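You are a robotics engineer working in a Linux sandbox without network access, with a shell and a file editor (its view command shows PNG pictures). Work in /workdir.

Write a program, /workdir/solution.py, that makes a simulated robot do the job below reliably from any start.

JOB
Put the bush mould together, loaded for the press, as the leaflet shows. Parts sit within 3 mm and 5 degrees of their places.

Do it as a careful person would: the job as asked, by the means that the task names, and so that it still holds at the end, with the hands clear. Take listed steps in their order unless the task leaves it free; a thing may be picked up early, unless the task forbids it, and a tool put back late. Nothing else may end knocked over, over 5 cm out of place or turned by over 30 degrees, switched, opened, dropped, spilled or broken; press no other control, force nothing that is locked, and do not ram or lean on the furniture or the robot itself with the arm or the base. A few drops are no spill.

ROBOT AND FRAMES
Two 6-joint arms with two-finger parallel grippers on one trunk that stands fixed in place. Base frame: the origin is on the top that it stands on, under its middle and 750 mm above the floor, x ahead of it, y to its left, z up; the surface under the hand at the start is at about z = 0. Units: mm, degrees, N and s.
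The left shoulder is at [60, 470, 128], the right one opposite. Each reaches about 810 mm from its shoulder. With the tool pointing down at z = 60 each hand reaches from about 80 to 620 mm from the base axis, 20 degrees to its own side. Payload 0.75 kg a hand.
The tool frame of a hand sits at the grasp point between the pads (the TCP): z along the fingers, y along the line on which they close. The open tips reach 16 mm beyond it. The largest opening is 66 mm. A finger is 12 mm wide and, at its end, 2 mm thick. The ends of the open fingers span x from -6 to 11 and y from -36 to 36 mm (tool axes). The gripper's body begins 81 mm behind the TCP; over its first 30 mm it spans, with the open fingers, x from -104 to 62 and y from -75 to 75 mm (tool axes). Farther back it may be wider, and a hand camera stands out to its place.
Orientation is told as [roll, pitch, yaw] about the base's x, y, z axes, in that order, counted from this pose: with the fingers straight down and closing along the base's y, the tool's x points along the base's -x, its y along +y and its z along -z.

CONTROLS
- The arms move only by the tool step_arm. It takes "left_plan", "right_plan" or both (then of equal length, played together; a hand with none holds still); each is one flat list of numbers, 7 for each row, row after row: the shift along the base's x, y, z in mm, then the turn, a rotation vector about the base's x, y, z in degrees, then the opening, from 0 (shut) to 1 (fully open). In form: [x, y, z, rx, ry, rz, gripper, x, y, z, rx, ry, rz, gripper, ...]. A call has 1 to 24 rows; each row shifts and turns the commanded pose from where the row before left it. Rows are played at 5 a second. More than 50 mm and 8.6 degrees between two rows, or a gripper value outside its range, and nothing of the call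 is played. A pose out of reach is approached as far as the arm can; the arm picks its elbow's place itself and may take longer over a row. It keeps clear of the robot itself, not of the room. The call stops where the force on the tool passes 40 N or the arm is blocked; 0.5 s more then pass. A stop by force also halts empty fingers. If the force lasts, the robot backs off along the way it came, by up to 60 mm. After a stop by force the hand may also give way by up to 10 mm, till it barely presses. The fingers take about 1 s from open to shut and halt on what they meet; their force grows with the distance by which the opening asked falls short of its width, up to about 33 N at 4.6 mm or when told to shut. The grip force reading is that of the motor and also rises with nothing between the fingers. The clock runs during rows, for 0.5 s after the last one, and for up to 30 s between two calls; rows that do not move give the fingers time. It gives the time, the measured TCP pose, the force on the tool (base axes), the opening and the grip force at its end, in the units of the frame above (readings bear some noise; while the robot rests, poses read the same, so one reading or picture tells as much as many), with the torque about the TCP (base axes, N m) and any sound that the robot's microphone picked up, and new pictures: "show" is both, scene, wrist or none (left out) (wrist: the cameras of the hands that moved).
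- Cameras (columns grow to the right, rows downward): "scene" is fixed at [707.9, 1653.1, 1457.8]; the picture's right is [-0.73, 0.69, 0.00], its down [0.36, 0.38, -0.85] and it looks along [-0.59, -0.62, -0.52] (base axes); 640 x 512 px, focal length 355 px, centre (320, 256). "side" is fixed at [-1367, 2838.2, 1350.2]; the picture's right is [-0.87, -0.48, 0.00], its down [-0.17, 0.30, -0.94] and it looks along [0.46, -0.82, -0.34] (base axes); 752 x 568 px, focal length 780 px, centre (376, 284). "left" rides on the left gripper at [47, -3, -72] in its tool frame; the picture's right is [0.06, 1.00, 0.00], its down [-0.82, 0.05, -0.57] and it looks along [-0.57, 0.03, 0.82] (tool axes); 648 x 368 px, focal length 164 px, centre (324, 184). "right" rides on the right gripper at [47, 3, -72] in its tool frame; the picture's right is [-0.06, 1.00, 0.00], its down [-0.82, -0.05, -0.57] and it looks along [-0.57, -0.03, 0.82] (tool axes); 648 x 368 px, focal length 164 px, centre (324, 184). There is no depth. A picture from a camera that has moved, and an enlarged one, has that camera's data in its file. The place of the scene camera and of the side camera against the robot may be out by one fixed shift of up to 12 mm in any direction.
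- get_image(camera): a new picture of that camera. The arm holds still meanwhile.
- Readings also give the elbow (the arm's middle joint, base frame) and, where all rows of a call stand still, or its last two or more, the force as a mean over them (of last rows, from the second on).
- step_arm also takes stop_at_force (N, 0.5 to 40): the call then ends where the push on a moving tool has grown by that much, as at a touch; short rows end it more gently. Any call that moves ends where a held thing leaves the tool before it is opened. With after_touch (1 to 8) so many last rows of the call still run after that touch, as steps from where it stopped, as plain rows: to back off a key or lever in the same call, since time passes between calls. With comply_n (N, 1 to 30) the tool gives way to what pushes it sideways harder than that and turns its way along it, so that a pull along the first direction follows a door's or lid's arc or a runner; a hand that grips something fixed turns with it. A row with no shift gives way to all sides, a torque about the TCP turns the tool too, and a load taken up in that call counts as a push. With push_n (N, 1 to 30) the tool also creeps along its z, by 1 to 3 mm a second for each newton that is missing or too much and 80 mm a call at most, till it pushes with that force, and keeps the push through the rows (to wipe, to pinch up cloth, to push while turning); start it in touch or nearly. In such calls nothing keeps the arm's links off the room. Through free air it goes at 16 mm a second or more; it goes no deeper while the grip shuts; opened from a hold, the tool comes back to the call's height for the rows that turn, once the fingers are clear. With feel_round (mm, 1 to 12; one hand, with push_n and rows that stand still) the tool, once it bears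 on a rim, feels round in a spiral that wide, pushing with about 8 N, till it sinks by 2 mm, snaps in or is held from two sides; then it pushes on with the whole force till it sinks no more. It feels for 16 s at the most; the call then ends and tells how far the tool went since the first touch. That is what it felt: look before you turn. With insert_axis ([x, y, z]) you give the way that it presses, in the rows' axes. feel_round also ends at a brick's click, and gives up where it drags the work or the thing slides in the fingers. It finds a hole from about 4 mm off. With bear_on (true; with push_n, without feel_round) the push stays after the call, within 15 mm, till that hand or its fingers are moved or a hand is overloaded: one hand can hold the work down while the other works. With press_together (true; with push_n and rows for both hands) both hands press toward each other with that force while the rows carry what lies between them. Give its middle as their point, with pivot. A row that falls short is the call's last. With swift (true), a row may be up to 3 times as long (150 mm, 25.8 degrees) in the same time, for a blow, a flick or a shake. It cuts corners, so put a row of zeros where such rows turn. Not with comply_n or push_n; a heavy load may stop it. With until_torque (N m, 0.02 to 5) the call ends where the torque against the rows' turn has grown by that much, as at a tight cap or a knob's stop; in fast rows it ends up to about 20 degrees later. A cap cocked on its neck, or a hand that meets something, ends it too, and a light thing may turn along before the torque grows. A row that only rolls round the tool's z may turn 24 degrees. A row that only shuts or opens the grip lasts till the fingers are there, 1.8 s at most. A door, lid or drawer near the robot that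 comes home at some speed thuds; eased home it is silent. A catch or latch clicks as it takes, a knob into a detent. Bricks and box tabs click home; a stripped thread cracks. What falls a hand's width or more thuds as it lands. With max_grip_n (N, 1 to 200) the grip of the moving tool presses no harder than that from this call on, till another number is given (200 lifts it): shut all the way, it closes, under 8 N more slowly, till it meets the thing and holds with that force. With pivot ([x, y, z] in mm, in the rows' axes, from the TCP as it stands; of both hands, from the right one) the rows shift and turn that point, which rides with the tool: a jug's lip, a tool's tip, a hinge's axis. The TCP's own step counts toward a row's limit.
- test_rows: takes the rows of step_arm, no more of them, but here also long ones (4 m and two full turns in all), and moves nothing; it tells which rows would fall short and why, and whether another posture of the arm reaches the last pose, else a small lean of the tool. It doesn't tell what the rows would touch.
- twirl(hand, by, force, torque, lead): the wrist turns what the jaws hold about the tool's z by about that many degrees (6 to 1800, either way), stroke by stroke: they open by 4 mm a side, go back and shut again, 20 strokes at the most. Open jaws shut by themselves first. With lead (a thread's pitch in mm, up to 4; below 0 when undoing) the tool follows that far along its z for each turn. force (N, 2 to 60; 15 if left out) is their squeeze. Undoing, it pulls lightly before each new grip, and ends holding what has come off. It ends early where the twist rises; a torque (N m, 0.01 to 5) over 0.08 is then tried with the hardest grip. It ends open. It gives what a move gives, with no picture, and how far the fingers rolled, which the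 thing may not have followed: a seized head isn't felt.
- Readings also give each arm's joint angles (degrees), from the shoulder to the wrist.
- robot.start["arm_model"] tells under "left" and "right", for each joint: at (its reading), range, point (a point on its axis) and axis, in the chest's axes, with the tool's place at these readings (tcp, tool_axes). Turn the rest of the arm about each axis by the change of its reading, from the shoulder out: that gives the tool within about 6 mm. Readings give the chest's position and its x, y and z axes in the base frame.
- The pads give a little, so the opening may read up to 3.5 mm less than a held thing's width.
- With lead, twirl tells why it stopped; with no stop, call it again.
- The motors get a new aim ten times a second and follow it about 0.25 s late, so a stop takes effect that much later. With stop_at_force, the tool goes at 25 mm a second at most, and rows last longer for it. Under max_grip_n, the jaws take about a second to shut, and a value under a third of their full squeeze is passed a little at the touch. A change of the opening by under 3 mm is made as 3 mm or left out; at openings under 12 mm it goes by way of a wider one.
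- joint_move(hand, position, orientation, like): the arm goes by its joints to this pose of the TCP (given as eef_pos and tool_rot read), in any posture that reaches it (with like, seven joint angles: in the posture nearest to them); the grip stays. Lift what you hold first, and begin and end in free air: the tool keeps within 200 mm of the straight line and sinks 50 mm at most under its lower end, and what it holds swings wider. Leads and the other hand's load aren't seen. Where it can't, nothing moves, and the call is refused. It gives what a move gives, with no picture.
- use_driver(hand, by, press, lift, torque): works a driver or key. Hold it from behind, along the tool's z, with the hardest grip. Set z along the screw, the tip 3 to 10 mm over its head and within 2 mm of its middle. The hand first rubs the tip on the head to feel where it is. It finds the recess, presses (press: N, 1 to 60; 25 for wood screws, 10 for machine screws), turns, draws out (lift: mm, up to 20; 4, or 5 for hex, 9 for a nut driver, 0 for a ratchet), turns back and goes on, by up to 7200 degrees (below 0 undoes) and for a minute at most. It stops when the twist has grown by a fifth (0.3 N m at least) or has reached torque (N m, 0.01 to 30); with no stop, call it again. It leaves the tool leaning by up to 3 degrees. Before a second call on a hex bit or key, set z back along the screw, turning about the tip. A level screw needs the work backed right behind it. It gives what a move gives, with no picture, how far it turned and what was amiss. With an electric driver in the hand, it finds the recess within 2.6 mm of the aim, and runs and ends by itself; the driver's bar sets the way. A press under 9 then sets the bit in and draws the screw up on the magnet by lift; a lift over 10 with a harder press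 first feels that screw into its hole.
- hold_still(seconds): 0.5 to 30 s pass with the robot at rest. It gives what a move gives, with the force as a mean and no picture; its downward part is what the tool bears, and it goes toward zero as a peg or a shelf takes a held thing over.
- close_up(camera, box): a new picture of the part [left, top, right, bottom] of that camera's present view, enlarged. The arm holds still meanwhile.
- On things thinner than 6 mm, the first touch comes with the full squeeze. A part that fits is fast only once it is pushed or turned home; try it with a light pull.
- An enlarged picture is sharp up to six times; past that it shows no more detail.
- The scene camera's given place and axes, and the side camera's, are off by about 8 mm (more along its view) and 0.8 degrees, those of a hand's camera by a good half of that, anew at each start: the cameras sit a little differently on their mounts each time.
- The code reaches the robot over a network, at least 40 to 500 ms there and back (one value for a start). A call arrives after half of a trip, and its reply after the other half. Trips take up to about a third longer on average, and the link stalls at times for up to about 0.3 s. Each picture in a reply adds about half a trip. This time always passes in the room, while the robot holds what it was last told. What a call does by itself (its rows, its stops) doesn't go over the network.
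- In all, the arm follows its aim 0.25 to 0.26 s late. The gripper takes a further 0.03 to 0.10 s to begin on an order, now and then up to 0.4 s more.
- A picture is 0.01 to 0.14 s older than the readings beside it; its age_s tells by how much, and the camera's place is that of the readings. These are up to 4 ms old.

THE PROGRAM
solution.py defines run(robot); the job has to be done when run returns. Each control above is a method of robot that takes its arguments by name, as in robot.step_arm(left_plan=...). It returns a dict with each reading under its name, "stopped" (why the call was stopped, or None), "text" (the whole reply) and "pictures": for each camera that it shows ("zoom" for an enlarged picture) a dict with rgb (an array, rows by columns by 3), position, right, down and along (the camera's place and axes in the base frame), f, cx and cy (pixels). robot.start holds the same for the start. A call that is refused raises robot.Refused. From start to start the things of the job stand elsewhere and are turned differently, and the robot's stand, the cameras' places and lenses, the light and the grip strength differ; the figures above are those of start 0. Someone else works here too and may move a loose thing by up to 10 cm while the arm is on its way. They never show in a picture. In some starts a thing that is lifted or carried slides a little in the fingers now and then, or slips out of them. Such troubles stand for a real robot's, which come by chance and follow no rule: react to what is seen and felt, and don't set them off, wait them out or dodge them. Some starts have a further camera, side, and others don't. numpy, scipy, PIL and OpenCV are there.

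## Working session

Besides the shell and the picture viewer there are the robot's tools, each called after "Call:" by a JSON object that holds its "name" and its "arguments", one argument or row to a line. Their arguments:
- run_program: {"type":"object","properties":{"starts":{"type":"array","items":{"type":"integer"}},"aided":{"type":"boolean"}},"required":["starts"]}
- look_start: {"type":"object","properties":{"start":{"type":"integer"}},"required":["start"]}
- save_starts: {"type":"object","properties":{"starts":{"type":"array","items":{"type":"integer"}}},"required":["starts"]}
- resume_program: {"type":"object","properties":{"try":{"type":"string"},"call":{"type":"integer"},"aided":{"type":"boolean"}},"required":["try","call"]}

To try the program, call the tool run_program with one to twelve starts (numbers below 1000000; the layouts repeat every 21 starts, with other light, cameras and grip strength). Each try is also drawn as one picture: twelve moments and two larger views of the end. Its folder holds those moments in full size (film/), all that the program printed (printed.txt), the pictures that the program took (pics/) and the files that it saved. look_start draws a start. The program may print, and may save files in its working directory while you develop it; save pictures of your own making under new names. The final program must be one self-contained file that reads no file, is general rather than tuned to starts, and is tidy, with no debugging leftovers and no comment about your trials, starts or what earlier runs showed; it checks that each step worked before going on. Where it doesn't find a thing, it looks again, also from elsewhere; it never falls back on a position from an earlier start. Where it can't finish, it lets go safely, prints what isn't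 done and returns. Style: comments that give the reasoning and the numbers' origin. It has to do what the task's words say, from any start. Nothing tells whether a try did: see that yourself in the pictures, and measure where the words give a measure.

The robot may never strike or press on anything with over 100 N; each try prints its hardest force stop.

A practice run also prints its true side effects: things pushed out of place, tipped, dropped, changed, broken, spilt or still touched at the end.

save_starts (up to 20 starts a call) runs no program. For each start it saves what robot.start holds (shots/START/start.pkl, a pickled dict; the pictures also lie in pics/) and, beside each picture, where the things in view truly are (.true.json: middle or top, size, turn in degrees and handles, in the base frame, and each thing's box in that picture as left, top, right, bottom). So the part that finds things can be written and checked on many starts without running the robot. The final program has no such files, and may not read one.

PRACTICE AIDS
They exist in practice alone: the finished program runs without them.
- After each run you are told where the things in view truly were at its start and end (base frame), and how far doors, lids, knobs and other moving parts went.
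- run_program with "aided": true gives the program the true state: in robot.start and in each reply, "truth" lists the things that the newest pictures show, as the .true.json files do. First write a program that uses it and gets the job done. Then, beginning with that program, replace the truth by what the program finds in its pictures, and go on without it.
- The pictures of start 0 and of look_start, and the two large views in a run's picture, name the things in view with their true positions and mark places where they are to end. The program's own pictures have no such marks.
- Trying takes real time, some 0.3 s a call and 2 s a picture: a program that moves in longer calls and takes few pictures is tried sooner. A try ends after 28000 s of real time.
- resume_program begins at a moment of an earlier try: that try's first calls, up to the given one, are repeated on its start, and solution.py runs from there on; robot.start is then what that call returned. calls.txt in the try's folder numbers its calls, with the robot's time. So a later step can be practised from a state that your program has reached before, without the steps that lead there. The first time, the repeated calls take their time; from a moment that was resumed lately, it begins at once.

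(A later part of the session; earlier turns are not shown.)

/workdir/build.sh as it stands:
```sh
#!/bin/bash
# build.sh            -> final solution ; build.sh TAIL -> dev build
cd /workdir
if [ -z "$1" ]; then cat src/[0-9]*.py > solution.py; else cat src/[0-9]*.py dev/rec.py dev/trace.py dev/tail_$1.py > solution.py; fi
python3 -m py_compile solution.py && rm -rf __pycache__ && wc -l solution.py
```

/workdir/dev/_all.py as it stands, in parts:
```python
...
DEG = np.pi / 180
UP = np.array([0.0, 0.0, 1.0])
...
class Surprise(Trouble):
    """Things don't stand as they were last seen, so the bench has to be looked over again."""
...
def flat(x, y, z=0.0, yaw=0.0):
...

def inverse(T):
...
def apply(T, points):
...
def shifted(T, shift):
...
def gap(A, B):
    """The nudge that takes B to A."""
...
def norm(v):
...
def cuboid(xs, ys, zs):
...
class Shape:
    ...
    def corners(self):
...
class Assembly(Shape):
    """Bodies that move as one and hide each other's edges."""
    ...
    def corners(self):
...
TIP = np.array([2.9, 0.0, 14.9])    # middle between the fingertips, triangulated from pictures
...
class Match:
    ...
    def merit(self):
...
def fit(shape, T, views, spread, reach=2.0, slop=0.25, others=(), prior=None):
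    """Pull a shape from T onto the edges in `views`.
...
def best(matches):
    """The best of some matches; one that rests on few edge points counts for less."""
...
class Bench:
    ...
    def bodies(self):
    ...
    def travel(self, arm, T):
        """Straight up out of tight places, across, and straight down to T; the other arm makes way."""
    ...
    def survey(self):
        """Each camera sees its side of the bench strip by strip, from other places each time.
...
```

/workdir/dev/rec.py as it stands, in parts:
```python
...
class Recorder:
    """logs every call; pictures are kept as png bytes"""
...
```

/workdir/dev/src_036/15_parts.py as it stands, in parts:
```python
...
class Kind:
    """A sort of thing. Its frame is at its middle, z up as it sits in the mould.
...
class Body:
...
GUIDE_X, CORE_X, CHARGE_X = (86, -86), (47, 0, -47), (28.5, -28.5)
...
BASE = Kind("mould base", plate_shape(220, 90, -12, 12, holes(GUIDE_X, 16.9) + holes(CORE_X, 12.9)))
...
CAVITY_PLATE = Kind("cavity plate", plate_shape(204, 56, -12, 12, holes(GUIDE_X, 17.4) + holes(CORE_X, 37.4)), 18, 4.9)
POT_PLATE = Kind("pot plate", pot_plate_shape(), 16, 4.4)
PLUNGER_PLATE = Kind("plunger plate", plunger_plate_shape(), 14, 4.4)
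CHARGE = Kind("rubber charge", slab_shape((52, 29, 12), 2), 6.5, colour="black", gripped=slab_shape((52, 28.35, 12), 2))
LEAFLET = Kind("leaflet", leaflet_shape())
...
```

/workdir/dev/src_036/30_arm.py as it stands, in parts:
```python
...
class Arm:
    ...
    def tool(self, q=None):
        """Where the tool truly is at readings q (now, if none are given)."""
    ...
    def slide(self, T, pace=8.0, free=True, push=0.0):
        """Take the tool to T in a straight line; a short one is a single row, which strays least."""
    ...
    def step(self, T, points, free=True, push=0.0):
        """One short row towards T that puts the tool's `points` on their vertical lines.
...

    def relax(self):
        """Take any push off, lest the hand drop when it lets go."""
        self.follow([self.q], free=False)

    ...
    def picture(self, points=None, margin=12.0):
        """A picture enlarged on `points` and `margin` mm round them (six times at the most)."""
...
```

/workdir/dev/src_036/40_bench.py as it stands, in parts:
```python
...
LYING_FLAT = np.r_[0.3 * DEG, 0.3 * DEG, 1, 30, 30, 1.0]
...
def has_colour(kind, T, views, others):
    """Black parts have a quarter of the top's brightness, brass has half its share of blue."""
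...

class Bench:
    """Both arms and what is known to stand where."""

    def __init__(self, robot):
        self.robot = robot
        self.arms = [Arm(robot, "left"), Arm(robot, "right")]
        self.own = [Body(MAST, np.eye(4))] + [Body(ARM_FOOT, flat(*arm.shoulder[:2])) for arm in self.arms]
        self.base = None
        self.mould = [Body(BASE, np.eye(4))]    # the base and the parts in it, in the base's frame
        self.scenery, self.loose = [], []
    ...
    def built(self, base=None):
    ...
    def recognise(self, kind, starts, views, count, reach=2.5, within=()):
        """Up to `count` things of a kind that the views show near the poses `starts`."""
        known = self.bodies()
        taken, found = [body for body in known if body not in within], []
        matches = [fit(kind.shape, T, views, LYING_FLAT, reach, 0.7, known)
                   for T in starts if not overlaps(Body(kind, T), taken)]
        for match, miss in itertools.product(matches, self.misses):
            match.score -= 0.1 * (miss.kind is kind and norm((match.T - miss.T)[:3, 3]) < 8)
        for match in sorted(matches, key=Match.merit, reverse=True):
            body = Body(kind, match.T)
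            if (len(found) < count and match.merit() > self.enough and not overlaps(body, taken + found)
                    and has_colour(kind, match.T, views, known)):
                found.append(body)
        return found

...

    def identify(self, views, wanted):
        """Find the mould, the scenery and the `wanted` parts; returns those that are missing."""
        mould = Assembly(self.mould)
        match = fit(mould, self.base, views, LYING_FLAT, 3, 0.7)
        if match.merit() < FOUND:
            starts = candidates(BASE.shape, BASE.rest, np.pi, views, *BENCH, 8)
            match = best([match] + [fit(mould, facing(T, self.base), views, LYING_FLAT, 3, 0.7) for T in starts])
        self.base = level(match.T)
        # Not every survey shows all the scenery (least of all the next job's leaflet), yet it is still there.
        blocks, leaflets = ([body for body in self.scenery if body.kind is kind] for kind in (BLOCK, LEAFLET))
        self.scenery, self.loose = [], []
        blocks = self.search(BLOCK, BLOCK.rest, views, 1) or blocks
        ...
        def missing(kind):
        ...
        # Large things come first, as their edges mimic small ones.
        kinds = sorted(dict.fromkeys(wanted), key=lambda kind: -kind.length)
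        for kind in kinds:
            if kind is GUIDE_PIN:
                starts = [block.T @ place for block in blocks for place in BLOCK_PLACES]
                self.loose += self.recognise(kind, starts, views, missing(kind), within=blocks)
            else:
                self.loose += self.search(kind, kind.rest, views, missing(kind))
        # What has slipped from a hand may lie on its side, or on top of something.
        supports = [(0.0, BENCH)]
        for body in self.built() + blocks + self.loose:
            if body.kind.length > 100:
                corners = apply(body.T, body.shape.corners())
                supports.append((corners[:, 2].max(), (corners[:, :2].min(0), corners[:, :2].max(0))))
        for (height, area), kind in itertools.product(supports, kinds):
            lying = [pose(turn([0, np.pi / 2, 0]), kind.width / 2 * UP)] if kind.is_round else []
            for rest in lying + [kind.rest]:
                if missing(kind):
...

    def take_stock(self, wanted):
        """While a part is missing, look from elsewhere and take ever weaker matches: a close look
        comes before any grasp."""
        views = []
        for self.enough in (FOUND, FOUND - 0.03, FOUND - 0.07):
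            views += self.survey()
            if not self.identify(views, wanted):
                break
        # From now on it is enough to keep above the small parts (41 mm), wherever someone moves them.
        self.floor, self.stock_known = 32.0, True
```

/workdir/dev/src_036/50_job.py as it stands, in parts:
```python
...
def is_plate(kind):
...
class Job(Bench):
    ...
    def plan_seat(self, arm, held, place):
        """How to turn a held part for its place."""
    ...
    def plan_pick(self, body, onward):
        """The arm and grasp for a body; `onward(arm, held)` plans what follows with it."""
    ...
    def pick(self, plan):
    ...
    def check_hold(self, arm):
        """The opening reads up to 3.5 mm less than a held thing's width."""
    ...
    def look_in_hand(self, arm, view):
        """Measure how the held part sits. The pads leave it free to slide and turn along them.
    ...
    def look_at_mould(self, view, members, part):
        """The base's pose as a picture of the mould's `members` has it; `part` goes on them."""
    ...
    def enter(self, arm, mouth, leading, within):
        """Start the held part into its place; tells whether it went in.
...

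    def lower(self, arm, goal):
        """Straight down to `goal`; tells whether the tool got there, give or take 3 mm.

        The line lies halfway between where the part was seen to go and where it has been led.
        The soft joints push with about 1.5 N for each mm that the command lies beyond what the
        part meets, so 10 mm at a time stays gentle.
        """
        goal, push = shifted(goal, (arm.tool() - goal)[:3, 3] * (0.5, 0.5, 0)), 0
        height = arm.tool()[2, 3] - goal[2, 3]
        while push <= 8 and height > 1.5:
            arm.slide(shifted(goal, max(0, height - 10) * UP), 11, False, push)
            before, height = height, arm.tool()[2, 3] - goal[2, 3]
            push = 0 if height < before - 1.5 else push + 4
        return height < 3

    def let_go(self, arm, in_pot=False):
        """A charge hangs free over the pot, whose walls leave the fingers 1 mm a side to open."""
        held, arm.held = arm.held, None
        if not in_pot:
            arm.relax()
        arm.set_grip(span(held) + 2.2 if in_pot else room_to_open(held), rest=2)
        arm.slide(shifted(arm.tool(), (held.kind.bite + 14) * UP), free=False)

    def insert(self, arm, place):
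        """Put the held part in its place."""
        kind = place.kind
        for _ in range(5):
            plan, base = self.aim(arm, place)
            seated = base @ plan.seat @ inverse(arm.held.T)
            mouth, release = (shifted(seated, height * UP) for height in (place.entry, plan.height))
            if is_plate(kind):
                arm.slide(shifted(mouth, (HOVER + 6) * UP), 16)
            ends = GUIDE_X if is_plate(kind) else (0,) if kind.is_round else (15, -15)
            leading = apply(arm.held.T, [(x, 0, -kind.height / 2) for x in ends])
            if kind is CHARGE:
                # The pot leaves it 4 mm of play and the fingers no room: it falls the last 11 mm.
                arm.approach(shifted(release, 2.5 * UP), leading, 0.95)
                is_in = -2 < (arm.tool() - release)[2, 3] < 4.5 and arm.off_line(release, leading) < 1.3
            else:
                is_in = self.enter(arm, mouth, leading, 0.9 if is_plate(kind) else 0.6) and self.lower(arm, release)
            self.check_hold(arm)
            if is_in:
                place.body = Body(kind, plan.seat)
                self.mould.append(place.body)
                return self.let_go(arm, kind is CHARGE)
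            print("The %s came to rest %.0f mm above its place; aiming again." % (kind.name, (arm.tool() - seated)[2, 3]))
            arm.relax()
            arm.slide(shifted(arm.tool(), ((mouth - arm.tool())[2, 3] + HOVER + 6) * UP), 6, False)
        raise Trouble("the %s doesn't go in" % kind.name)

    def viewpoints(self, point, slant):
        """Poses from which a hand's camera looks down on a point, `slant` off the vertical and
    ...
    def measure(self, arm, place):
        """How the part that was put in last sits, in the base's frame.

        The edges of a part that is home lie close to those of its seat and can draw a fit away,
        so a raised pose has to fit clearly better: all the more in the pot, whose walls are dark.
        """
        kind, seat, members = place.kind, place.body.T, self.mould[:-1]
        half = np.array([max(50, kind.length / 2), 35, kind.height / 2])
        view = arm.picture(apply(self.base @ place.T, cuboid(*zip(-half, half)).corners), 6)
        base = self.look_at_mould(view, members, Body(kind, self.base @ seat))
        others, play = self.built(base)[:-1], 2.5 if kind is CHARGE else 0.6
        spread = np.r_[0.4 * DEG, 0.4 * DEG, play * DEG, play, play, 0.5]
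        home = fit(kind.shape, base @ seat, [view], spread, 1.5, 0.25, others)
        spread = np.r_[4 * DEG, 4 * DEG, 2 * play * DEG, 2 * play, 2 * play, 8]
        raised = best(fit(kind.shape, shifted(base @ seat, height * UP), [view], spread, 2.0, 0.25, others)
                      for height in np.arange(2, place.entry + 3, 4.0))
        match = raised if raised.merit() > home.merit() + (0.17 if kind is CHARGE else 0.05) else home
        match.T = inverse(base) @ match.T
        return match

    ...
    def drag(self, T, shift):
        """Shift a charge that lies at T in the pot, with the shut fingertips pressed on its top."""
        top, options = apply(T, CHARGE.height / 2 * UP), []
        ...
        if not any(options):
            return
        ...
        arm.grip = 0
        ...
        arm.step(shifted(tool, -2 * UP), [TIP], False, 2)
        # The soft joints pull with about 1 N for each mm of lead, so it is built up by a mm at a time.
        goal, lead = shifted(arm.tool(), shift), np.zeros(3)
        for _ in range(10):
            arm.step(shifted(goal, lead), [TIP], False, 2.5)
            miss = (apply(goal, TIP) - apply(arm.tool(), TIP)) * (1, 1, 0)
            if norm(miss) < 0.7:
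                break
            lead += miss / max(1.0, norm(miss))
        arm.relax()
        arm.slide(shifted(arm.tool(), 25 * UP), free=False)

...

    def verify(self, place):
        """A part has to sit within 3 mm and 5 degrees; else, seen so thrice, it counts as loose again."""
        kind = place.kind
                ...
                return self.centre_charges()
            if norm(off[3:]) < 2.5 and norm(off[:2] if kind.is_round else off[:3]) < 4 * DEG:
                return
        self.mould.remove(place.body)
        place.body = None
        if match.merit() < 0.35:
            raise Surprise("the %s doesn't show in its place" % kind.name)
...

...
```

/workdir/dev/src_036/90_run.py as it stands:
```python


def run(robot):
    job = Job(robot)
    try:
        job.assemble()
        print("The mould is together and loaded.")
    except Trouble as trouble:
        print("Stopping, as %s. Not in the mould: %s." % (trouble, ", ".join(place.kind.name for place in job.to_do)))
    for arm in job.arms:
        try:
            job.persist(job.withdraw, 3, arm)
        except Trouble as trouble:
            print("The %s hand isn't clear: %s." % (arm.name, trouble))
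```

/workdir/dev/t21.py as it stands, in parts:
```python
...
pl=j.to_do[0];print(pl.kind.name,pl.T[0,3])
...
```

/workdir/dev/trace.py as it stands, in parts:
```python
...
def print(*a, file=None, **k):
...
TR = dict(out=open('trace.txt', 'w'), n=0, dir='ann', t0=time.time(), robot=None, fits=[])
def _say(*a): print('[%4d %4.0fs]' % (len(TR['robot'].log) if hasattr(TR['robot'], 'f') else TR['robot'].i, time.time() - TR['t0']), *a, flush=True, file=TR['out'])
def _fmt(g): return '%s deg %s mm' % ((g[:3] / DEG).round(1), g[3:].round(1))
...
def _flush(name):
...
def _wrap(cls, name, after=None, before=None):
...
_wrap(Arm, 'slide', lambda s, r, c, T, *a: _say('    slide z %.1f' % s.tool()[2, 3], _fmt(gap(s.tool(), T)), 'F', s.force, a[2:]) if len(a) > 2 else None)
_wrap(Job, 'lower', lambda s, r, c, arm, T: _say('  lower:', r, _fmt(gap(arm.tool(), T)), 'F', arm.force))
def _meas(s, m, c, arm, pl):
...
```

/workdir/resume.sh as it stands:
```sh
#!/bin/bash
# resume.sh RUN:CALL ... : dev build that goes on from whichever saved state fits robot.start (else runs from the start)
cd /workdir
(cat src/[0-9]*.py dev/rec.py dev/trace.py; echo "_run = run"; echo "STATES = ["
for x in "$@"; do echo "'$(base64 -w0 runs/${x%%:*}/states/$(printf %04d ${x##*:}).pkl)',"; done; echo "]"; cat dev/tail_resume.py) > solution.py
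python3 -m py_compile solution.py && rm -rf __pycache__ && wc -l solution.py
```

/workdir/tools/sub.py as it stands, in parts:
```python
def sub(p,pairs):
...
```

```bash
cd /workdir/tools; cat sub.py; python3 - <<'E'
from sub import sub
sub('src/30_arm.py',[('''    def relax(self):
''','''    def haul(self, shift, push=0.0):
        """Take the fingertips sideways against friction. The soft joints pull with about 1 N for
        each mm by which the command leads, so that lead is built up by a mm at a time."""
        goal, lead = shifted(self.tool(), shift), np.zeros(3)
        for _ in range(10):
            self.step(shifted(goal, lead), [TIP], False, push)
            miss = (apply(goal, TIP) - apply(self.tool(), TIP)) * (1, 1, 0)
            if norm(miss) < 0.7:
                break
            lead += miss / max(1.0, norm(miss))
        self.relax()

    def relax(self):
''')])
sub('src/15_parts.py',[('''CHARGE = Kind(''','''PLATES = (CAVITY_PLATE, POT_PLATE, PLUNGER_PLATE)
CHARGE = Kind(''')])
sub('src/40_bench.py',[('''class Bench:
''','''def is_other_plate(kind, match, views, others):
    """The three plates have the same outline, so each one passes fairly well for the others."""
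    return kind in PLATES and any(
        fit(other.shape, shifted(match.T, (other.height - kind.height) / 2 * UP), views, LYING_FLAT, 2.5, 0.7, others).merit()
        > match.merit() for other in PLATES if other is not kind)


class Bench:
'''),
('''                    and has_colour(kind, match.T, views, known)):
''','''                    and has_colour(kind, match.T, views, known) and not is_other_plate(kind, match, views, known)):
'''),
('''    def identify(self, views, wanted):
        """Find the mould, the scenery and the `wanted` parts; returns those that are missing."""
        mould = Assembly(self.mould)
''','''    def identify(self, views, places):
        """Find the mould, the scenery and the parts for `places`; returns those that are missing."""
        mould, wanted = Assembly(self.mould), [place.kind for place in places]
'''),
('''        # What has slipped from a hand may lie on its side, or on top of something.
''','''        # What has slipped from a hand may have dropped into its place, or lie on its side or on top of something.
        for place in places[:1]:
            if missing(place.kind):
                starts = [self.base @ place.T @ flat(x, 0, z) for x in (0, 6, -6) for z in np.arange(0, place.entry, 5)]
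                self.loose += self.recognise(place.kind, starts, views, 1, within=self.built())
'''),
('''    def take_stock(self, wanted):''','''    def take_stock(self, places):'''),
('''self.identify(views, wanted):''','''self.identify(views, places):'''),
])
sub('src/50_job.py',[('''    def lower(self, arm, goal):
        """Straight down to `goal`; tells whether the tool got there, give or take 3 mm.
''','''    def lower(self, arm, goal, is_well=lambda: True):
        """Straight down to `goal`, while all is well; tells whether the tool got there, give or take 3 mm.
'''),
('''        while push <= 8 and height > 1.5:
''','''        while push <= 8 and height > 1.5 and is_well():
'''),
('''    def let_go(self, arm, in_pot=False):
''','''    def thread(self, arm, place, seat):
        """Lower a plate along the guide pins to `seat`; tells whether it got there.

        Where one hole catches, the plate turns between the pads, and from 3.3 degrees on (1.4 mm
        of play in 24) it wedges. So it is seen before each step, and at 2 degrees its lower end
        is raised again.
        """
        def ends():
            self.check_hold(arm)
            self.look_in_hand(arm, arm.picture())
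            return apply(arm.tool() @ arm.held.T, [(x, 0, 0) for x in GUIDE_X])[:, 2] - seat[2, 3]

        for _ in range(4):
            if self.lower(arm, seat @ inverse(arm.held.T), lambda: np.ptp(ends()) < 2 * DEG * np.ptp(GUIDE_X)):
                return True
            height = ends().max()
            arm.slide(shifted(seat @ inverse(arm.held.T), height * UP), 4, False)
            # It may have caught on a pin's very top, or have left the hand at too steep a lean.
            if height > place.entry - 3 or not self.plan_seat(arm, arm.held, place):
                break
        return False

    def let_go(self, arm, in_pot=False):
'''),
('''            else:
                is_in = self.enter(arm, mouth, leading, 0.9 if is_plate(kind) else 0.6) and self.lower(arm, release)
''','''            elif is_plate(kind):
                is_in = self.enter(arm, mouth, leading, 0.9) and self.thread(arm, place, release @ arm.held.T)
            else:
                is_in = self.enter(arm, mouth, leading, 0.6) and self.lower(arm, release)
'''),
('''        view = arm.picture(apply(self.base @ place.T, cuboid(*zip(-half, half)).corners), 6)
        base = self.look_at_mould(view, members, Body(kind, self.base @ seat))
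''','''        points = apply(self.base @ place.T, cuboid(*zip(-half, half)).corners)
        view = arm.picture(np.vstack([points, apply(self.base, BASE.shape.corners())]) if is_plate(kind) else points, 6)
        base = self.look_at_mould(view, members, Body(kind, self.base @ seat))
        if is_plate(kind):
            # Pins and plates can lean together, so only the base itself tells where the place is.
            base = fit(BASE.shape, base, [view], np.r_[[0.3 * DEG] * 3, 2, 2, 0.5], 2, 0.25, self.built(base)[1:]).T
'''),
('''2.5 if kind is CHARGE else 0.6
''','''2.5 if kind is CHARGE else 1.5 if is_plate(kind) else 0.6
'''),
('''        # The soft joints pull with about 1 N for each mm of lead, so it is built up by a mm at a time.
        goal, lead = shifted(arm.tool(), shift), np.zeros(3)
        for _ in range(10):
            arm.step(shifted(goal, lead), [TIP], False, 2.5)
            miss = (apply(goal, TIP) - apply(arm.tool(), TIP)) * (1, 1, 0)
            if norm(miss) < 0.7:
                break
            lead += miss / max(1.0, norm(miss))
        arm.relax()
''','''        arm.haul(shift, 2.5)
'''),
('''    def verify(self, place):
''','''    def put(self, place, T):
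        place.body = Body(place.kind, T)
        self.mould.append(place.body)

    def take_out(self, place):
        self.mould.remove(place.body)
        place.body = None

    def shift_plate(self, place, T):
        """Take a plate that is down, but at T in the base's frame, by its sides and draw it to the middle."""
        seat, body = place.body.T, Body(place.kind, self.base @ T)
        self.take_out(place)
        self.loose.append(body)
        plan = self.plan_pick(body, lambda arm, held: self.plan_seat(arm, held, place))
        if not plan:
            raise Surprise("neither hand gets at the %s" % place.kind.name)
        self.pick(plan)
        plan.arm.haul(self.base[:3, :2] @ (seat - T)[:2, 3])
        self.put(place, seat)
        self.let_go(plan.arm)

    def verify(self, place, shifts_left=3):
'''),
('''            if norm(off[3:]) < 2.5 and''','''            # What goes on a plate adds its own play, so a plate may use only half of the 3 mm.
            if is_plate(kind) and abs(off[5]) < 2 and norm(off[3:5]) > 1.5 and shifts_left:
                self.shift_plate(place, match.T)
                return self.verify(place, shifts_left - 1)
            if norm(off[3:]) < 2.5 and'''),
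('''        self.mould.remove(place.body)
        place.body = None
        if match.merit() < 0.35:''','''        self.take_out(place)
        if match.merit() < 0.35:'''),
('''                place.body = Body(kind, plan.seat)
                self.mould.append(place.body)
''','''                self.put(place, plan.seat)
'''),
])
E
grep -n "take_stock" -B3 -A6 ../src/50_job.py ../src/90_run.py; grep -n "is_plate\|length > 100" ../src/*.py | cut -c1-150
```

```text
def sub(p,pairs):
    p='/workdir/'+p;s=open(p).read()
    for a,b in pairs:
        assert s.count(a)==1,(p,a,s.count(a))
        s=s.replace(a,b)
    open(p,'w').write(s)
../src/50_job.py-596-            if arm.held:
../src/50_job.py-597-                self.empty_hand(arm)
../src/50_job.py-598-        if not (self.stock_known and (place.body or any(body.kind is place.kind for body in self.loose))):
../src/50_job.py:599:            self.take_stock([later.kind for later in self.to_do if not later.body])
../src/50_job.py-600-        if not place.body:
../src/50_job.py-601-            self.bring(place)
../src/50_job.py-602-        self.verify(place)
../src/50_job.py-603-
../src/50_job.py-604-    def assemble(self):
../src/50_job.py-605-        self.calibrate()
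../src/40_bench.py:186:        starts = candidates(kind.shape, rest, yaws, views, *area, 8 if kind.length > 100 else 70)
../src/40_bench.py:234:            if body.kind.length > 100:
../src/50_job.py:28:def is_plate(kind):
../src/50_job.py:29:    return kind.length > 100
../src/50_job.py:33:    return [body for body in bodies if is_plate(body.kind)][-1]
../src/50_job.py:117:        bodies = [body for body in self.bodies() if is_plate(body.kind) or norm((body.T - target)[:2, 3]) > 5]
../src/50_job.py:276:        if is_plate(part.kind):
../src/50_job.py:296:        if is_plate(kind):
../src/50_job.py:317:            view = arm.picture(None if is_plate(kind) else points, 4)
../src/50_job.py:397:            if is_plate(kind):
../src/50_job.py:399:            ends = GUIDE_X if is_plate(kind) else (0,) if kind.is_round else (15, -15)
../src/50_job.py:405:            elif is_plate(kind):
../src/50_job.py:441:        view = arm.picture(np.vstack([points, apply(self.base, BASE.shape.corners())]) if is_plate(kind) else points, 6)
../src/50_job.py:443:        if is_plate(kind):
../src/50_job.py:446:        others, play = self.built(base)[:-1], 2.5 if kind is CHARGE else 1.5 if is_plate(kind) else 0.6
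../src/50_job.py:541:            if is_plate(kind) and abs(off[5]) < 2 and norm(off[3:5]) > 1.5 and shifts_left:
```

```bash
cd /workdir/tools; python3 - <<'E'
from sub import sub
sub('src/50_job.py',[('''            self.take_stock([later.kind for later in self.to_do if not later.body])
''','''            self.take_stock([later for later in self.to_do if not later.body])
            # A part that slipped out over its place may have dropped right in; `verify` will tell.
            for body in self.loose[:]:
                if body.kind is place.kind and not place.body and norm((body.T - self.base @ place.T)[:3, 3]) < 8:
                    self.loose.remove(body)
                    self.put(place, place.T)
''')])
E
cd ..; cat >> dev/trace.py <<'E'
_wrap(Job, 'thread', lambda s, r, c, *a: _say('  thread:', r, _flush('thread')))
_wrap(Job, 'shift_plate', lambda s, r, c, pl, T: _say('  SHIFTED', (pl.T - T)[:2, 3].round(1)))
E
cat > dev/tail_empty.py <<'E'
# merits of filled and empty places, in surveys and from close by
_run = run
_fill2 = Job.fill
def _place_merit(s, pl, views):
    starts = [s.base @ pl.T @ flat(x, 0, z) for x in (0, 6, -6) for z in np.arange(0, pl.entry, 5)]
    known = s.bodies(); t = time.time()
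    m = best(fit(pl.kind.shape, T, views, LYING_FLAT, 2.5, 0.7, known) for T in starts)
    return '%.2f colour %d other %d at %s (%.1fs)' % (m.merit(), has_colour(pl.kind, m.T, views, known), is_other_plate(pl.kind, m, views, known), (inverse(s.base @ pl.T) @ m.T)[:3, 3].round(1), time.time() - t)
def _f(s, pl):
    _fill2(s, pl)
    i = s.to_do.index(pl); nxt = s.to_do[i + 1] if i + 1 < len(s.to_do) else None
    if nxt and nxt.kind is pl.kind and pl.T[0, 3] != 0 and pl.kind is not CHARGE: return
    views = s.survey(); s.mould.remove(pl.body)
    _say('FULL ', pl.kind.name, _place_merit(s, pl, views))
    s.mould.append(pl.body)
    if nxt:
        _say('EMPTY', nxt.kind.name, _place_merit(s, nxt, views))
        s.put(nxt, nxt.T)
        o = s.viewpoints((s.base @ nxt.T)[:3, 3], (8 if nxt.kind is CHARGE else 45) * DEG)[0]; s.travel(o.arm, o.tool)
        try: m = s.measure(o.arm, nxt); _say('CLOSE-EMPTY', nxt.kind.name, '%.2f' % m.merit(), _fmt(gap(m.T, nxt.T)))
        except Trouble as e: _say('CLOSE-EMPTY', e)
        s.take_out(nxt)
Job.fill = _f
def run(robot):
    robot = TR['robot'] = Recorder(robot); TR['t0'] = time.time()
    try: _run(robot)
    except Exception: traceback.print_exc(); print(traceback.format_exc())
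    _say('end')
E
./build.sh empty
```

```text
2073 solution.py
```

Call:
{"name": "run_program", "arguments": {
  "starts": [116,125],
  "aided": true
}}

```text
start 116: the program ran to its end; ended at 748 s after 499 calls; force stops 0; side effects: bm cavity is still touched; picture: runs/042_start116/film.png
truly, at the start (base frame, mm): mould base middle [230.0, 26.0, 12.0], turned -97.0 degrees; guide pin middle [379.0, 126.0, 50.0], turned -86.0 degrees; guide pin middle [395.0, -82.0, 50.0], turned -86.0 degrees; core pin middle [155.0, 216.0, 20.0], turned 63.0 degrees; inner tube middle [143.0, 113.0, 12.0], turned -164.0 degrees; outer shell middle [273.0, 317.0, 12.0], turned 161.0 degrees; core pin middle [311.0, 13.0, 20.0], turned 118.0 degrees; inner tube middle [207.0, 182.0, 12.0], turned 165.0 degrees; outer shell middle [422.0, 383.0, 12.0], turned 50.0 degrees; core pin middle [541.0, -277.0, 20.0], turned 75.0 degrees; inner tube middle [401.0, 229.0, 12.0], turned 86.0 degrees; outer shell middle [323.0, 219.0, 12.0], turned 54.0 degrees; cavity plate middle [172.0, -283.0, 12.0], turned 162.0 degrees; pot plate middle [119.0, -48.0, 10.0], turned -90.0 degrees; rubber charge middle [28.0, 139.0, 6.0], turned 118.0 degrees; rubber charge middle [3.0, 218.0, 6.0], turned -112.0 degrees
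truly, at the end (base frame, mm): mould base middle [230.0, 26.0, 12.0], turned -97.0 degrees; guide pin middle [239.0, 111.0, 51.0], turned -102.0 degrees; guide pin middle [220.0, -59.0, 51.0], turned -63.0 degrees; core pin middle [224.0, -20.0, 27.0], turned 50.0 degrees; inner tube middle [235.0, 73.0, 36.0], turned -170.0 degrees; outer shell middle [273.0, 317.0, 12.0], turned 161.0 degrees; core pin middle [230.0, 26.0, 27.0], turned 109.0 degrees; inner tube middle [229.0, 26.0, 36.0], turned 158.0 degrees; outer shell middle [422.0, 383.0, 12.0], turned 50.0 degrees; core pin middle [235.0, 73.0, 27.0], turned -7.0 degrees; inner tube middle [225.0, -20.0, 36.0], turned 21.0 degrees; outer shell middle [323.0, 219.0, 12.0], turned 54.0 degrees; cavity plate middle [229.0, 26.0, 36.0], turned -97.0 degrees; pot plate middle [119.0, -48.0, 10.0], turned -90.0 degrees; rubber charge middle [28.0, 139.0, 6.0], turned 118.0 degrees; rubber charge middle [3.0, 218.0, 6.0], turned -112.0 degrees
ll
    self.bring(place)
    ~~~~~~~~~~^^^^^^^
  File "solution.py", line 1876, in bring
    return self.insert(plan.arm, place)
           ~~~~~~~~~~~^^^^^^^^^^^^^^^^^
  File "solution.py", line 1693, in insert
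    is_in = self.enter(arm, mouth, leading, 0.9) and self.thread(arm, place, release @ arm.held.T)
                                                     ~~~~~~~~~~~^^^^^^^^^^^^^^^^^^^^^^^^^^^^^^^^^^
  File "solution.py", line 1985, in g
    try: r = f(self, *a, **k)
             ~^^^^^^^^^^^^^^^
  File "solution.py", line 1660, in thread
    if self.lower(arm, seat @ inverse(arm.held.T), lambda: np.ptp(ends()) < 2 * DEG * np.ptp(GUIDE_X)):
       ~~~~~~~~~~^^^^^^^^^^^^^^^^^^^^^^^^^^^^^^^^^^^^^^^^^^^^^^^^^^^^^^^^^^^^^^^^^^^^^^^^^^^^^^^^^^^^^
  File "solution.py", line 1988, in g
    if after: after(self, r, ctx, *a)
              ~~~~~^^^^^^^^^^^^^^^^^^
TypeError: <lambda>() takes 5 positional arguments but 6 were given
Traceback (most recent call last):
  File "solution.py", line 2071, in run
    try: _run(robot)
         ~~~~^^^^^^^
  File "solution.py", line 1922, in run
    job.assemble()
    ~~~~~~~~~~~~^^
  File "solution.py", line 1899, in assemble
    self.persist(self.fill, 14, self.to_do[0])
    ~~~~~~~~~~~~^^^^^^^^^^^^^^^^^^^^^^^^^^^^^^
  File "solution.py", line 1905, in persist
    return action(*arguments)
  File "solution.py", line 2055, in _f
    _fill2(s, pl)
    ~~~~~~^^^^^^^
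  File "solution.py", line 1985, in g
    try: r = f(self, *a, **k)
             ~^^^^^^^^^^^^^^^
  File "solution.py", line 1893, in fill
    self.bring(place)
    ~~~~~~~~~~^^^^^^^
  File "solution.py", line 1876, in bring
    return self.insert(plan.arm, place)
           ~~~~~~~~~~~^^^^^^^^^^^^^^^^^
  File "solution.py", line 1693, in insert
    is_in = self.enter(arm, mouth, leading, 0.9) and self.thread(arm, place, release @ arm.held.T)
                                                     ~~~~~~~~~~~^^^^^^^^^^^^^^^^^^^^^^^^^^^^^^^^^^
  File "solution.py", line 1985, in g
    try: r = f(self, *a, **k)
             ~^^^^^^^^^^^^^^^
  File "solution.py", line 1660, in thread
    if self.lower(arm, seat @ inverse(arm.held.T), lambda: np.ptp(ends()) < 2 * DEG * np.ptp(GUIDE_X)):
       ~~~~~~~~~~^^^^^^^^^^^^^^^^^^^^^^^^^^^^^^^^^^^^^^^^^^^^^^^^^^^^^^^^^^^^^^^^^^^^^^^^^^^^^^^^^^^^^
  File "solution.py", line 1988, in g
    if after: after(self, r, ctx, *a)
              ~~~~~^^^^^^^^^^^^^^^^^^
TypeError: <lambda>() takes 5 positional arguments but 6 were given

start 125: the program ran to its end; ended at 861 s after 562 calls; force stops 0; side effects: bm cavity is still touched; picture: runs/042_start125/film.png
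truly, at the start (base frame, mm): mould base middle [310.0, -57.0, 12.0], turned -90.0 degrees; guide pin middle [415.0, 74.0, 50.0], turned -90.0 degrees; guide pin middle [415.0, -134.0, 50.0], turned -90.0 degrees; core pin middle [299.0, 103.0, 20.0], turned -149.0 degrees; inner tube middle [411.0, 176.0, 12.0], turned -157.0 degrees; outer shell middle [193.0, -126.0, 12.0], turned -41.0 degrees; core pin middle [342.0, 123.0, 20.0], turned -57.0 degrees; inner tube middle [94.0, 212.0, 12.0], turned 40.0 degrees; outer shell middle [245.0, 184.0, 12.0], turned -14.0 degrees; core pin middle [437.0, -194.0, 20.0], turned 142.0 degrees; inner tube middle [412.0, 234.0, 12.0], turned -90.0 degrees; outer shell middle [302.0, 257.0, 12.0], turned -179.0 degrees; cavity plate middle [154.0, -278.0, 12.0], turned 2.0 degrees; pot plate middle [355.0, -304.0, 10.0], turned -86.0 degrees; rubber charge middle [157.0, -26.0, 6.0], turned 145.0 degrees; rubber charge middle [397.0, 345.0, 6.0], turned -106.0 degrees
truly, at the end (base frame, mm): mould base middle [310.0, -57.0, 12.0], turned -90.0 degrees; guide pin middle [309.0, 29.0, 51.0], turned -96.0 degrees; guide pin middle [310.0, -143.0, 51.0], turned -52.0 degrees; core pin middle [309.0, -10.0, 27.0], turned -12.0 degrees; inner tube middle [310.0, -104.0, 36.0], turned 144.0 degrees; outer shell middle [193.0, -126.0, 12.0], turned -41.0 degrees; core pin middle [310.0, -104.0, 27.0], turned -72.0 degrees; inner tube middle [309.0, -57.0, 36.0], turned 56.0 degrees; outer shell middle [245.0, 184.0, 12.0], turned -14.0 degrees; core pin middle [310.0, -57.0, 27.0], turned 170.0 degrees; inner tube middle [309.0, -10.0, 36.0], turned -148.0 degrees; outer shell middle [302.0, 257.0, 12.0], turned -179.0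 degrees; cavity plate middle [309.0, -57.0, 37.0], turned 90.0 degrees; pot plate middle [355.0, -304.0, 10.0], turned -86.0 degrees; rubber charge middle [157.0, -26.0, 6.0], turned 145.0 degrees; rubber charge middle [397.0, 345.0, 6.0], turned -106.0 degrees
ll
    self.bring(place)
    ~~~~~~~~~~^^^^^^^
  File "solution.py", line 1876, in bring
    return self.insert(plan.arm, place)
           ~~~~~~~~~~~^^^^^^^^^^^^^^^^^
  File "solution.py", line 1693, in insert
    is_in = self.enter(arm, mouth, leading, 0.9) and self.thread(arm, place, release @ arm.held.T)
                                                     ~~~~~~~~~~~^^^^^^^^^^^^^^^^^^^^^^^^^^^^^^^^^^
  File "solution.py", line 1985, in g
    try: r = f(self, *a, **k)
             ~^^^^^^^^^^^^^^^
  File "solution.py", line 1660, in thread
    if self.lower(arm, seat @ inverse(arm.held.T), lambda: np.ptp(ends()) < 2 * DEG * np.ptp(GUIDE_X)):
       ~~~~~~~~~~^^^^^^^^^^^^^^^^^^^^^^^^^^^^^^^^^^^^^^^^^^^^^^^^^^^^^^^^^^^^^^^^^^^^^^^^^^^^^^^^^^^^^
  File "solution.py", line 1988, in g
    if after: after(self, r, ctx, *a)
              ~~~~~^^^^^^^^^^^^^^^^^^
TypeError: <lambda>() takes 5 positional arguments but 6 were given
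Traceback (most recent call last):
  File "solution.py", line 2071, in run
    try: _run(robot)
         ~~~~^^^^^^^
  File "solution.py", line 1922, in run
    job.assemble()
    ~~~~~~~~~~~~^^
  File "solution.py", line 1899, in assemble
    self.persist(self.fill, 14, self.to_do[0])
    ~~~~~~~~~~~~^^^^^^^^^^^^^^^^^^^^^^^^^^^^^^
  File "solution.py", line 1905, in persist
    return action(*arguments)
  File "solution.py", line 2055, in _f
    _fill2(s, pl)
    ~~~~~~^^^^^^^
  File "solution.py", line 1985, in g
    try: r = f(self, *a, **k)
             ~^^^^^^^^^^^^^^^
  File "solution.py", line 1893, in fill
    self.bring(place)
    ~~~~~~~~~~^^^^^^^
  File "solution.py", line 1876, in bring
    return self.insert(plan.arm, place)
           ~~~~~~~~~~~^^^^^^^^^^^^^^^^^
  File "solution.py", line 1693, in insert
    is_in = self.enter(arm, mouth, leading, 0.9) and self.thread(arm, place, release @ arm.held.T)
                                                     ~~~~~~~~~~~^^^^^^^^^^^^^^^^^^^^^^^^^^^^^^^^^^
  File "solution.py", line 1985, in g
    try: r = f(self, *a, **k)
             ~^^^^^^^^^^^^^^^
  File "solution.py", line 1660, in thread
    if self.lower(arm, seat @ inverse(arm.held.T), lambda: np.ptp(ends()) < 2 * DEG * np.ptp(GUIDE_X)):
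       ~~~~~~~~~~^^^^^^^^^^^^^^^^^^^^^^^^^^^^^^^^^^^^^^^^^^^^^^^^^^^^^^^^^^^^^^^^^^^^^^^^^^^^^^^^^^^^^
  File "solution.py", line 1988, in g
    if after: after(self, r, ctx, *a)
              ~~~~~^^^^^^^^^^^^^^^^^^
TypeError: <lambda>() takes 5 positional arguments but 6 were given
```

```bash
cd /workdir; for r in runs/042_*; do echo $r; grep -E "FULL|EMPTY|thread|SHIFT|SITS (cav|pot|plu)|Trying|came|Traceback|Error" $r/trace.txt | cut -c13-150; done
```

```text
runs/042_start116
 FULL  guide pin 0.63 colour 1 other 0 at [0.5 0.6 0.4] (0.6s)
 EMPTY core pin 0.23 colour 1 other 0 at [-0.  -0.1 15.3] (0.4s)
 CLOSE-EMPTY core pin 0.24 [-6.  -2.8  0. ] deg [ 0.5 -0.1 16.6] mm
 FULL  core pin 0.58 colour 1 other 0 at [ 2.1  1.2 -2.1] (0.5s)
 EMPTY core pin 0.20 colour 1 other 0 at [-5.3 -3.7 -0.5] (0.6s)
 CLOSE-EMPTY core pin 0.21 [-5.5 -1.8 -0. ] deg [ 0.7 -0.1 16.6] mm
 FULL  core pin 0.52 colour 1 other 0 at [ 1.4  0.7 -1.1] (0.7s)
 EMPTY inner tube 0.30 colour 0 other 0 at [ 2.   3.6 -0.7] (0.8s)
 CLOSE-EMPTY inner tube 0.17 [ 0.1 -0.  -0. ] deg [-0.3 -0.3 -0.5] mm
 FULL  inner tube 0.69 colour 1 other 0 at [-0.1 -0.5  0.6] (0.7s)
 EMPTY inner tube 0.25 colour 0 other 0 at [-5.9 -1.2  7.9] (0.8s)
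 CLOSE-EMPTY inner tube 0.15 [0.2 0.1 0. ] deg [ 0.3 -0.1 -0.3] mm
 FULL  inner tube 0.51 colour 1 other 0 at [-1.3  2.1 -0.2] (0.9s)
 EMPTY cavity plate 0.21 colour 1 other 1 at [-1.7  0.4 71.1] (5.3s)
   SITS cavity plate [3.5 0.4 0.4] deg [ 0.1  2.4 69.3] mm home 0.13 raised 0.41
 CLOSE-EMPTY cavity plate 0.41 [3.5 0.4 0.4] deg [ 0.1  2.4 69.3] mm
ost recent call last):
self.enter(arm, mouth, leading, 0.9) and self.thread(arm, place, release @ arm.held.T)
tion.py", line 1660, in thread
lambda>() takes 5 positional arguments but 6 were given
runs/042_start125
: the right arm was stopped: stopped in row 8 (right hand): the held thing left the tool; the commanded pose is now the measured one.
: the fingers stand 0.0 mm apart, so they don't hold the guide pin.
 FULL  guide pin 0.73 colour 1 other 0 at [-0.1 -0.2  0.7] (0.4s)
 EMPTY core pin 0.29 colour 1 other 0 at [ 0.2 -0.4 15.6] (0.5s)
 CLOSE-EMPTY core pin 0.25 [-5.2 -2.9 -0. ] deg [ 0.5 -0.4 16.7] mm
 FULL  core pin 0.60 colour 1 other 0 at [-0.3 -0.9  0.3] (0.7s)
 EMPTY core pin 0.21 colour 1 other 0 at [-0.1 -0.5 15.4] (0.6s)
 CLOSE-EMPTY core pin 0.23 [-7.1  4.  -0. ] deg [-0.3 -0.2 17. ] mm
 FULL  core pin 0.73 colour 1 other 0 at [ 0.1 -0.   0.7] (0.5s)
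 EMPTY inner tube 0.30 colour 0 other 0 at [3.5 1.7 0.5] (0.5s)
 CLOSE-EMPTY inner tube 0.15 [ 0.2  0.1 -0. ] deg [ 0.4 -0.2 -0.4] mm
 FULL  inner tube 0.69 colour 1 other 0 at [-0.7 -0.5  0.6] (0.7s)
 EMPTY inner tube 0.29 colour 0 other 0 at [-2.2 -2.8  0.4] (0.6s)
 CLOSE-EMPTY inner tube 0.15 [0.2 0.1 0. ] deg [ 0.3 -0.1 -0.4] mm
 FULL  inner tube 0.68 colour 1 other 0 at [-0.8 -1.   0.6] (1.0s)
 EMPTY cavity plate 0.19 colour 1 other 1 at [ 4.2 -0.9 39. ] (6.6s)
   SITS cavity plate [8.4 1.9 1.7] deg [-0.2  3.4 68.7] mm home 0.17 raised 0.43
 CLOSE-EMPTY cavity plate 0.43 [8.4 1.9 1.7] deg [-0.2  3.4 68.7] mm
ost recent call last):
self.enter(arm, mouth, leading, 0.9) and self.thread(arm, place, release @ arm.held.T)
tion.py", line 1660, in thread
lambda>() takes 5 positional arguments but 6 were given
```

```bash
cd /workdir; sed -i "s/_wrap(Job, 'lower', lambda s, r, c, arm, T:/_wrap(Job, 'lower', lambda s, r, c, arm, T, *a:/" dev/trace.py
sed -i 's/except Exception: traceback.print_exc(); print(traceback.format_exc())/except Exception: print(traceback.format_exc()[-700:])/' dev/tail_*.py
sed -i 's#dev/rec.py dev/trace.py; echo#dev/rec.py dev/trace.py $EXTRA; echo#' resume.sh
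sed -n '3,/^Job.fill/p' dev/tail_empty.py > dev/x_empty.py; ls runs/042_start116/states runs/042_start125/states | tr '\n' ' '
a=$(ls runs/042_start116/states | tail -1 | sed 's/^0*//;s/.pkl//'); b=$(ls runs/042_start125/states | tail -1 | sed 's/^0*//;s/.pkl//'); echo $a $b; EXTRA=dev/x_empty.py ./resume.sh 042_start116:$a 042_start125:$b
```

```text
runs/042_start116/states: 0041.pkl 0096.pkl 0153.pkl 0184.pkl 0242.pkl 0308.pkl 0340.pkl 0397.pkl 0465.pkl  runs/042_start125/states: 0041.pkl 0113.pkl 0168.pkl 0236.pkl 0263.pkl 0330.pkl 0386.pkl 0410.pkl 0471.pkl 0532.pkl 465 532
2088 solution.py
```

Call:
{"name": "resume_program", "arguments": {
  "try": "042_start116",
  "call": 465,
  "aided": true
}}

```text
start 116: the program ran to its end; ended at 1360 s after 480 calls; force stops 0; side effects: none; picture: runs/043_start116/film.png
truly, at the start (base frame, mm): mould base middle [230.0, 26.0, 12.0], turned -97.0 degrees; guide pin middle [379.0, 126.0, 50.0], turned -86.0 degrees; guide pin middle [395.0, -82.0, 50.0], turned -86.0 degrees; core pin middle [155.0, 216.0, 20.0], turned 63.0 degrees; inner tube middle [143.0, 113.0, 12.0], turned -164.0 degrees; outer shell middle [273.0, 317.0, 12.0], turned 161.0 degrees; core pin middle [311.0, 13.0, 20.0], turned 118.0 degrees; inner tube middle [207.0, 182.0, 12.0], turned 165.0 degrees; outer shell middle [422.0, 383.0, 12.0], turned 50.0 degrees; core pin middle [541.0, -277.0, 20.0], turned 75.0 degrees; inner tube middle [401.0, 229.0, 12.0], turned 86.0 degrees; outer shell middle [323.0, 219.0, 12.0], turned 54.0 degrees; cavity plate middle [172.0, -283.0, 12.0], turned 162.0 degrees; pot plate middle [119.0, -48.0, 10.0], turned -90.0 degrees; rubber charge middle [28.0, 139.0,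 6.0], turned 118.0 degrees; rubber charge middle [3.0, 218.0, 6.0], turned -112.0 degrees
truly, at the end (base frame, mm): mould base middle [230.0, 26.0, 12.0], turned -97.0 degrees; guide pin middle [239.0, 111.0, 51.0], turned -103.0 degrees; guide pin middle [220.0, -59.0, 51.0], turned -63.0 degrees; core pin middle [224.0, -20.0, 27.0], turned 50.0 degrees; inner tube middle [235.0, 73.0, 36.0], turned -170.0 degrees; outer shell middle [224.0, -21.0, 36.0], turned 100.0 degrees; core pin middle [230.0, 26.0, 27.0], turned 109.0 degrees; inner tube middle [229.0, 26.0, 36.0], turned 158.0 degrees; outer shell middle [229.0, 25.0, 36.0], turned 4.0 degrees; core pin middle [235.0, 73.0, 27.0], turned -7.0 degrees; inner tube middle [225.0, -20.0, 36.0], turned 21.0 degrees; outer shell middle [235.0, 72.0, 36.0], turned 8.0 degrees; cavity plate middle [229.0, 26.0, 36.0], turned -97.0 degrees; pot plate middle [230.0, 26.0, 58.0], turned -97.0 degrees; rubber charge middle [233.0, 55.0, 58.0], turned 83.0 degrees; rubber charge middle [227.0, -2.0, 58.0], turned -97.0 degrees
The mould is together and loaded.
```

Call:
{"name": "resume_program", "arguments": {
  "try": "042_start125",
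  "call": 532,
  "aided": true
}}

```text
start 125: the program ran to its end; ended at 1529 s after 505 calls; force stops 0; side effects: none; picture: runs/044_start125/film.png
truly, at the start (base frame, mm): mould base middle [310.0, -57.0, 12.0], turned -90.0 degrees; guide pin middle [415.0, 74.0, 50.0], turned -90.0 degrees; guide pin middle [415.0, -134.0, 50.0], turned -90.0 degrees; core pin middle [299.0, 103.0, 20.0], turned -149.0 degrees; inner tube middle [411.0, 176.0, 12.0], turned -157.0 degrees; outer shell middle [193.0, -126.0, 12.0], turned -41.0 degrees; core pin middle [342.0, 123.0, 20.0], turned -57.0 degrees; inner tube middle [94.0, 212.0, 12.0], turned 40.0 degrees; outer shell middle [245.0, 184.0, 12.0], turned -14.0 degrees; core pin middle [437.0, -194.0, 20.0], turned 142.0 degrees; inner tube middle [412.0, 234.0, 12.0], turned -90.0 degrees; outer shell middle [302.0, 257.0, 12.0], turned -179.0 degrees; cavity plate middle [154.0, -278.0, 12.0], turned 2.0 degrees; pot plate middle [355.0, -304.0, 10.0], turned -86.0 degrees; rubber charge middle [157.0, -26.0, 6.0], turned 145.0 degrees; rubber charge middle [397.0, 345.0, 6.0], turned -106.0 degrees
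truly, at the end (base frame, mm): mould base middle [310.0, -57.0, 12.0], turned -90.0 degrees; guide pin middle [309.0, 29.0, 51.0], turned -100.0 degrees; guide pin middle [310.0, -143.0, 51.0], turned -56.0 degrees; core pin middle [309.0, -10.0, 27.0], turned -12.0 degrees; inner tube middle [310.0, -104.0, 36.0], turned 144.0 degrees; outer shell middle [310.0, -103.0, 36.0], turned -25.0 degrees; core pin middle [310.0, -104.0, 27.0], turned -72.0 degrees; inner tube middle [309.0, -57.0, 36.0], turned 56.0 degrees; outer shell middle [309.0, -56.0, 36.0], turned -16.0 degrees; core pin middle [310.0, -57.0, 27.0], turned 170.0 degrees; inner tube middle [309.0, -10.0, 36.0], turned -148.0 degrees; outer shell middle [309.0, -9.0, 36.0], turned 134.0 degrees; cavity plate middle [309.0, -57.0, 36.0], turned 90.0 degrees; pot plate middle [309.0, -58.0, 58.0], turned -90.0 degrees; rubber charge middle [309.0, -86.0, 58.0], turned 90.0 degrees; rubber charge middle [310.0, -29.0, 58.0], turned -90.0 degrees
Trying again: a pose is out of the left arm's reach.
The mould is together and loaded.
```

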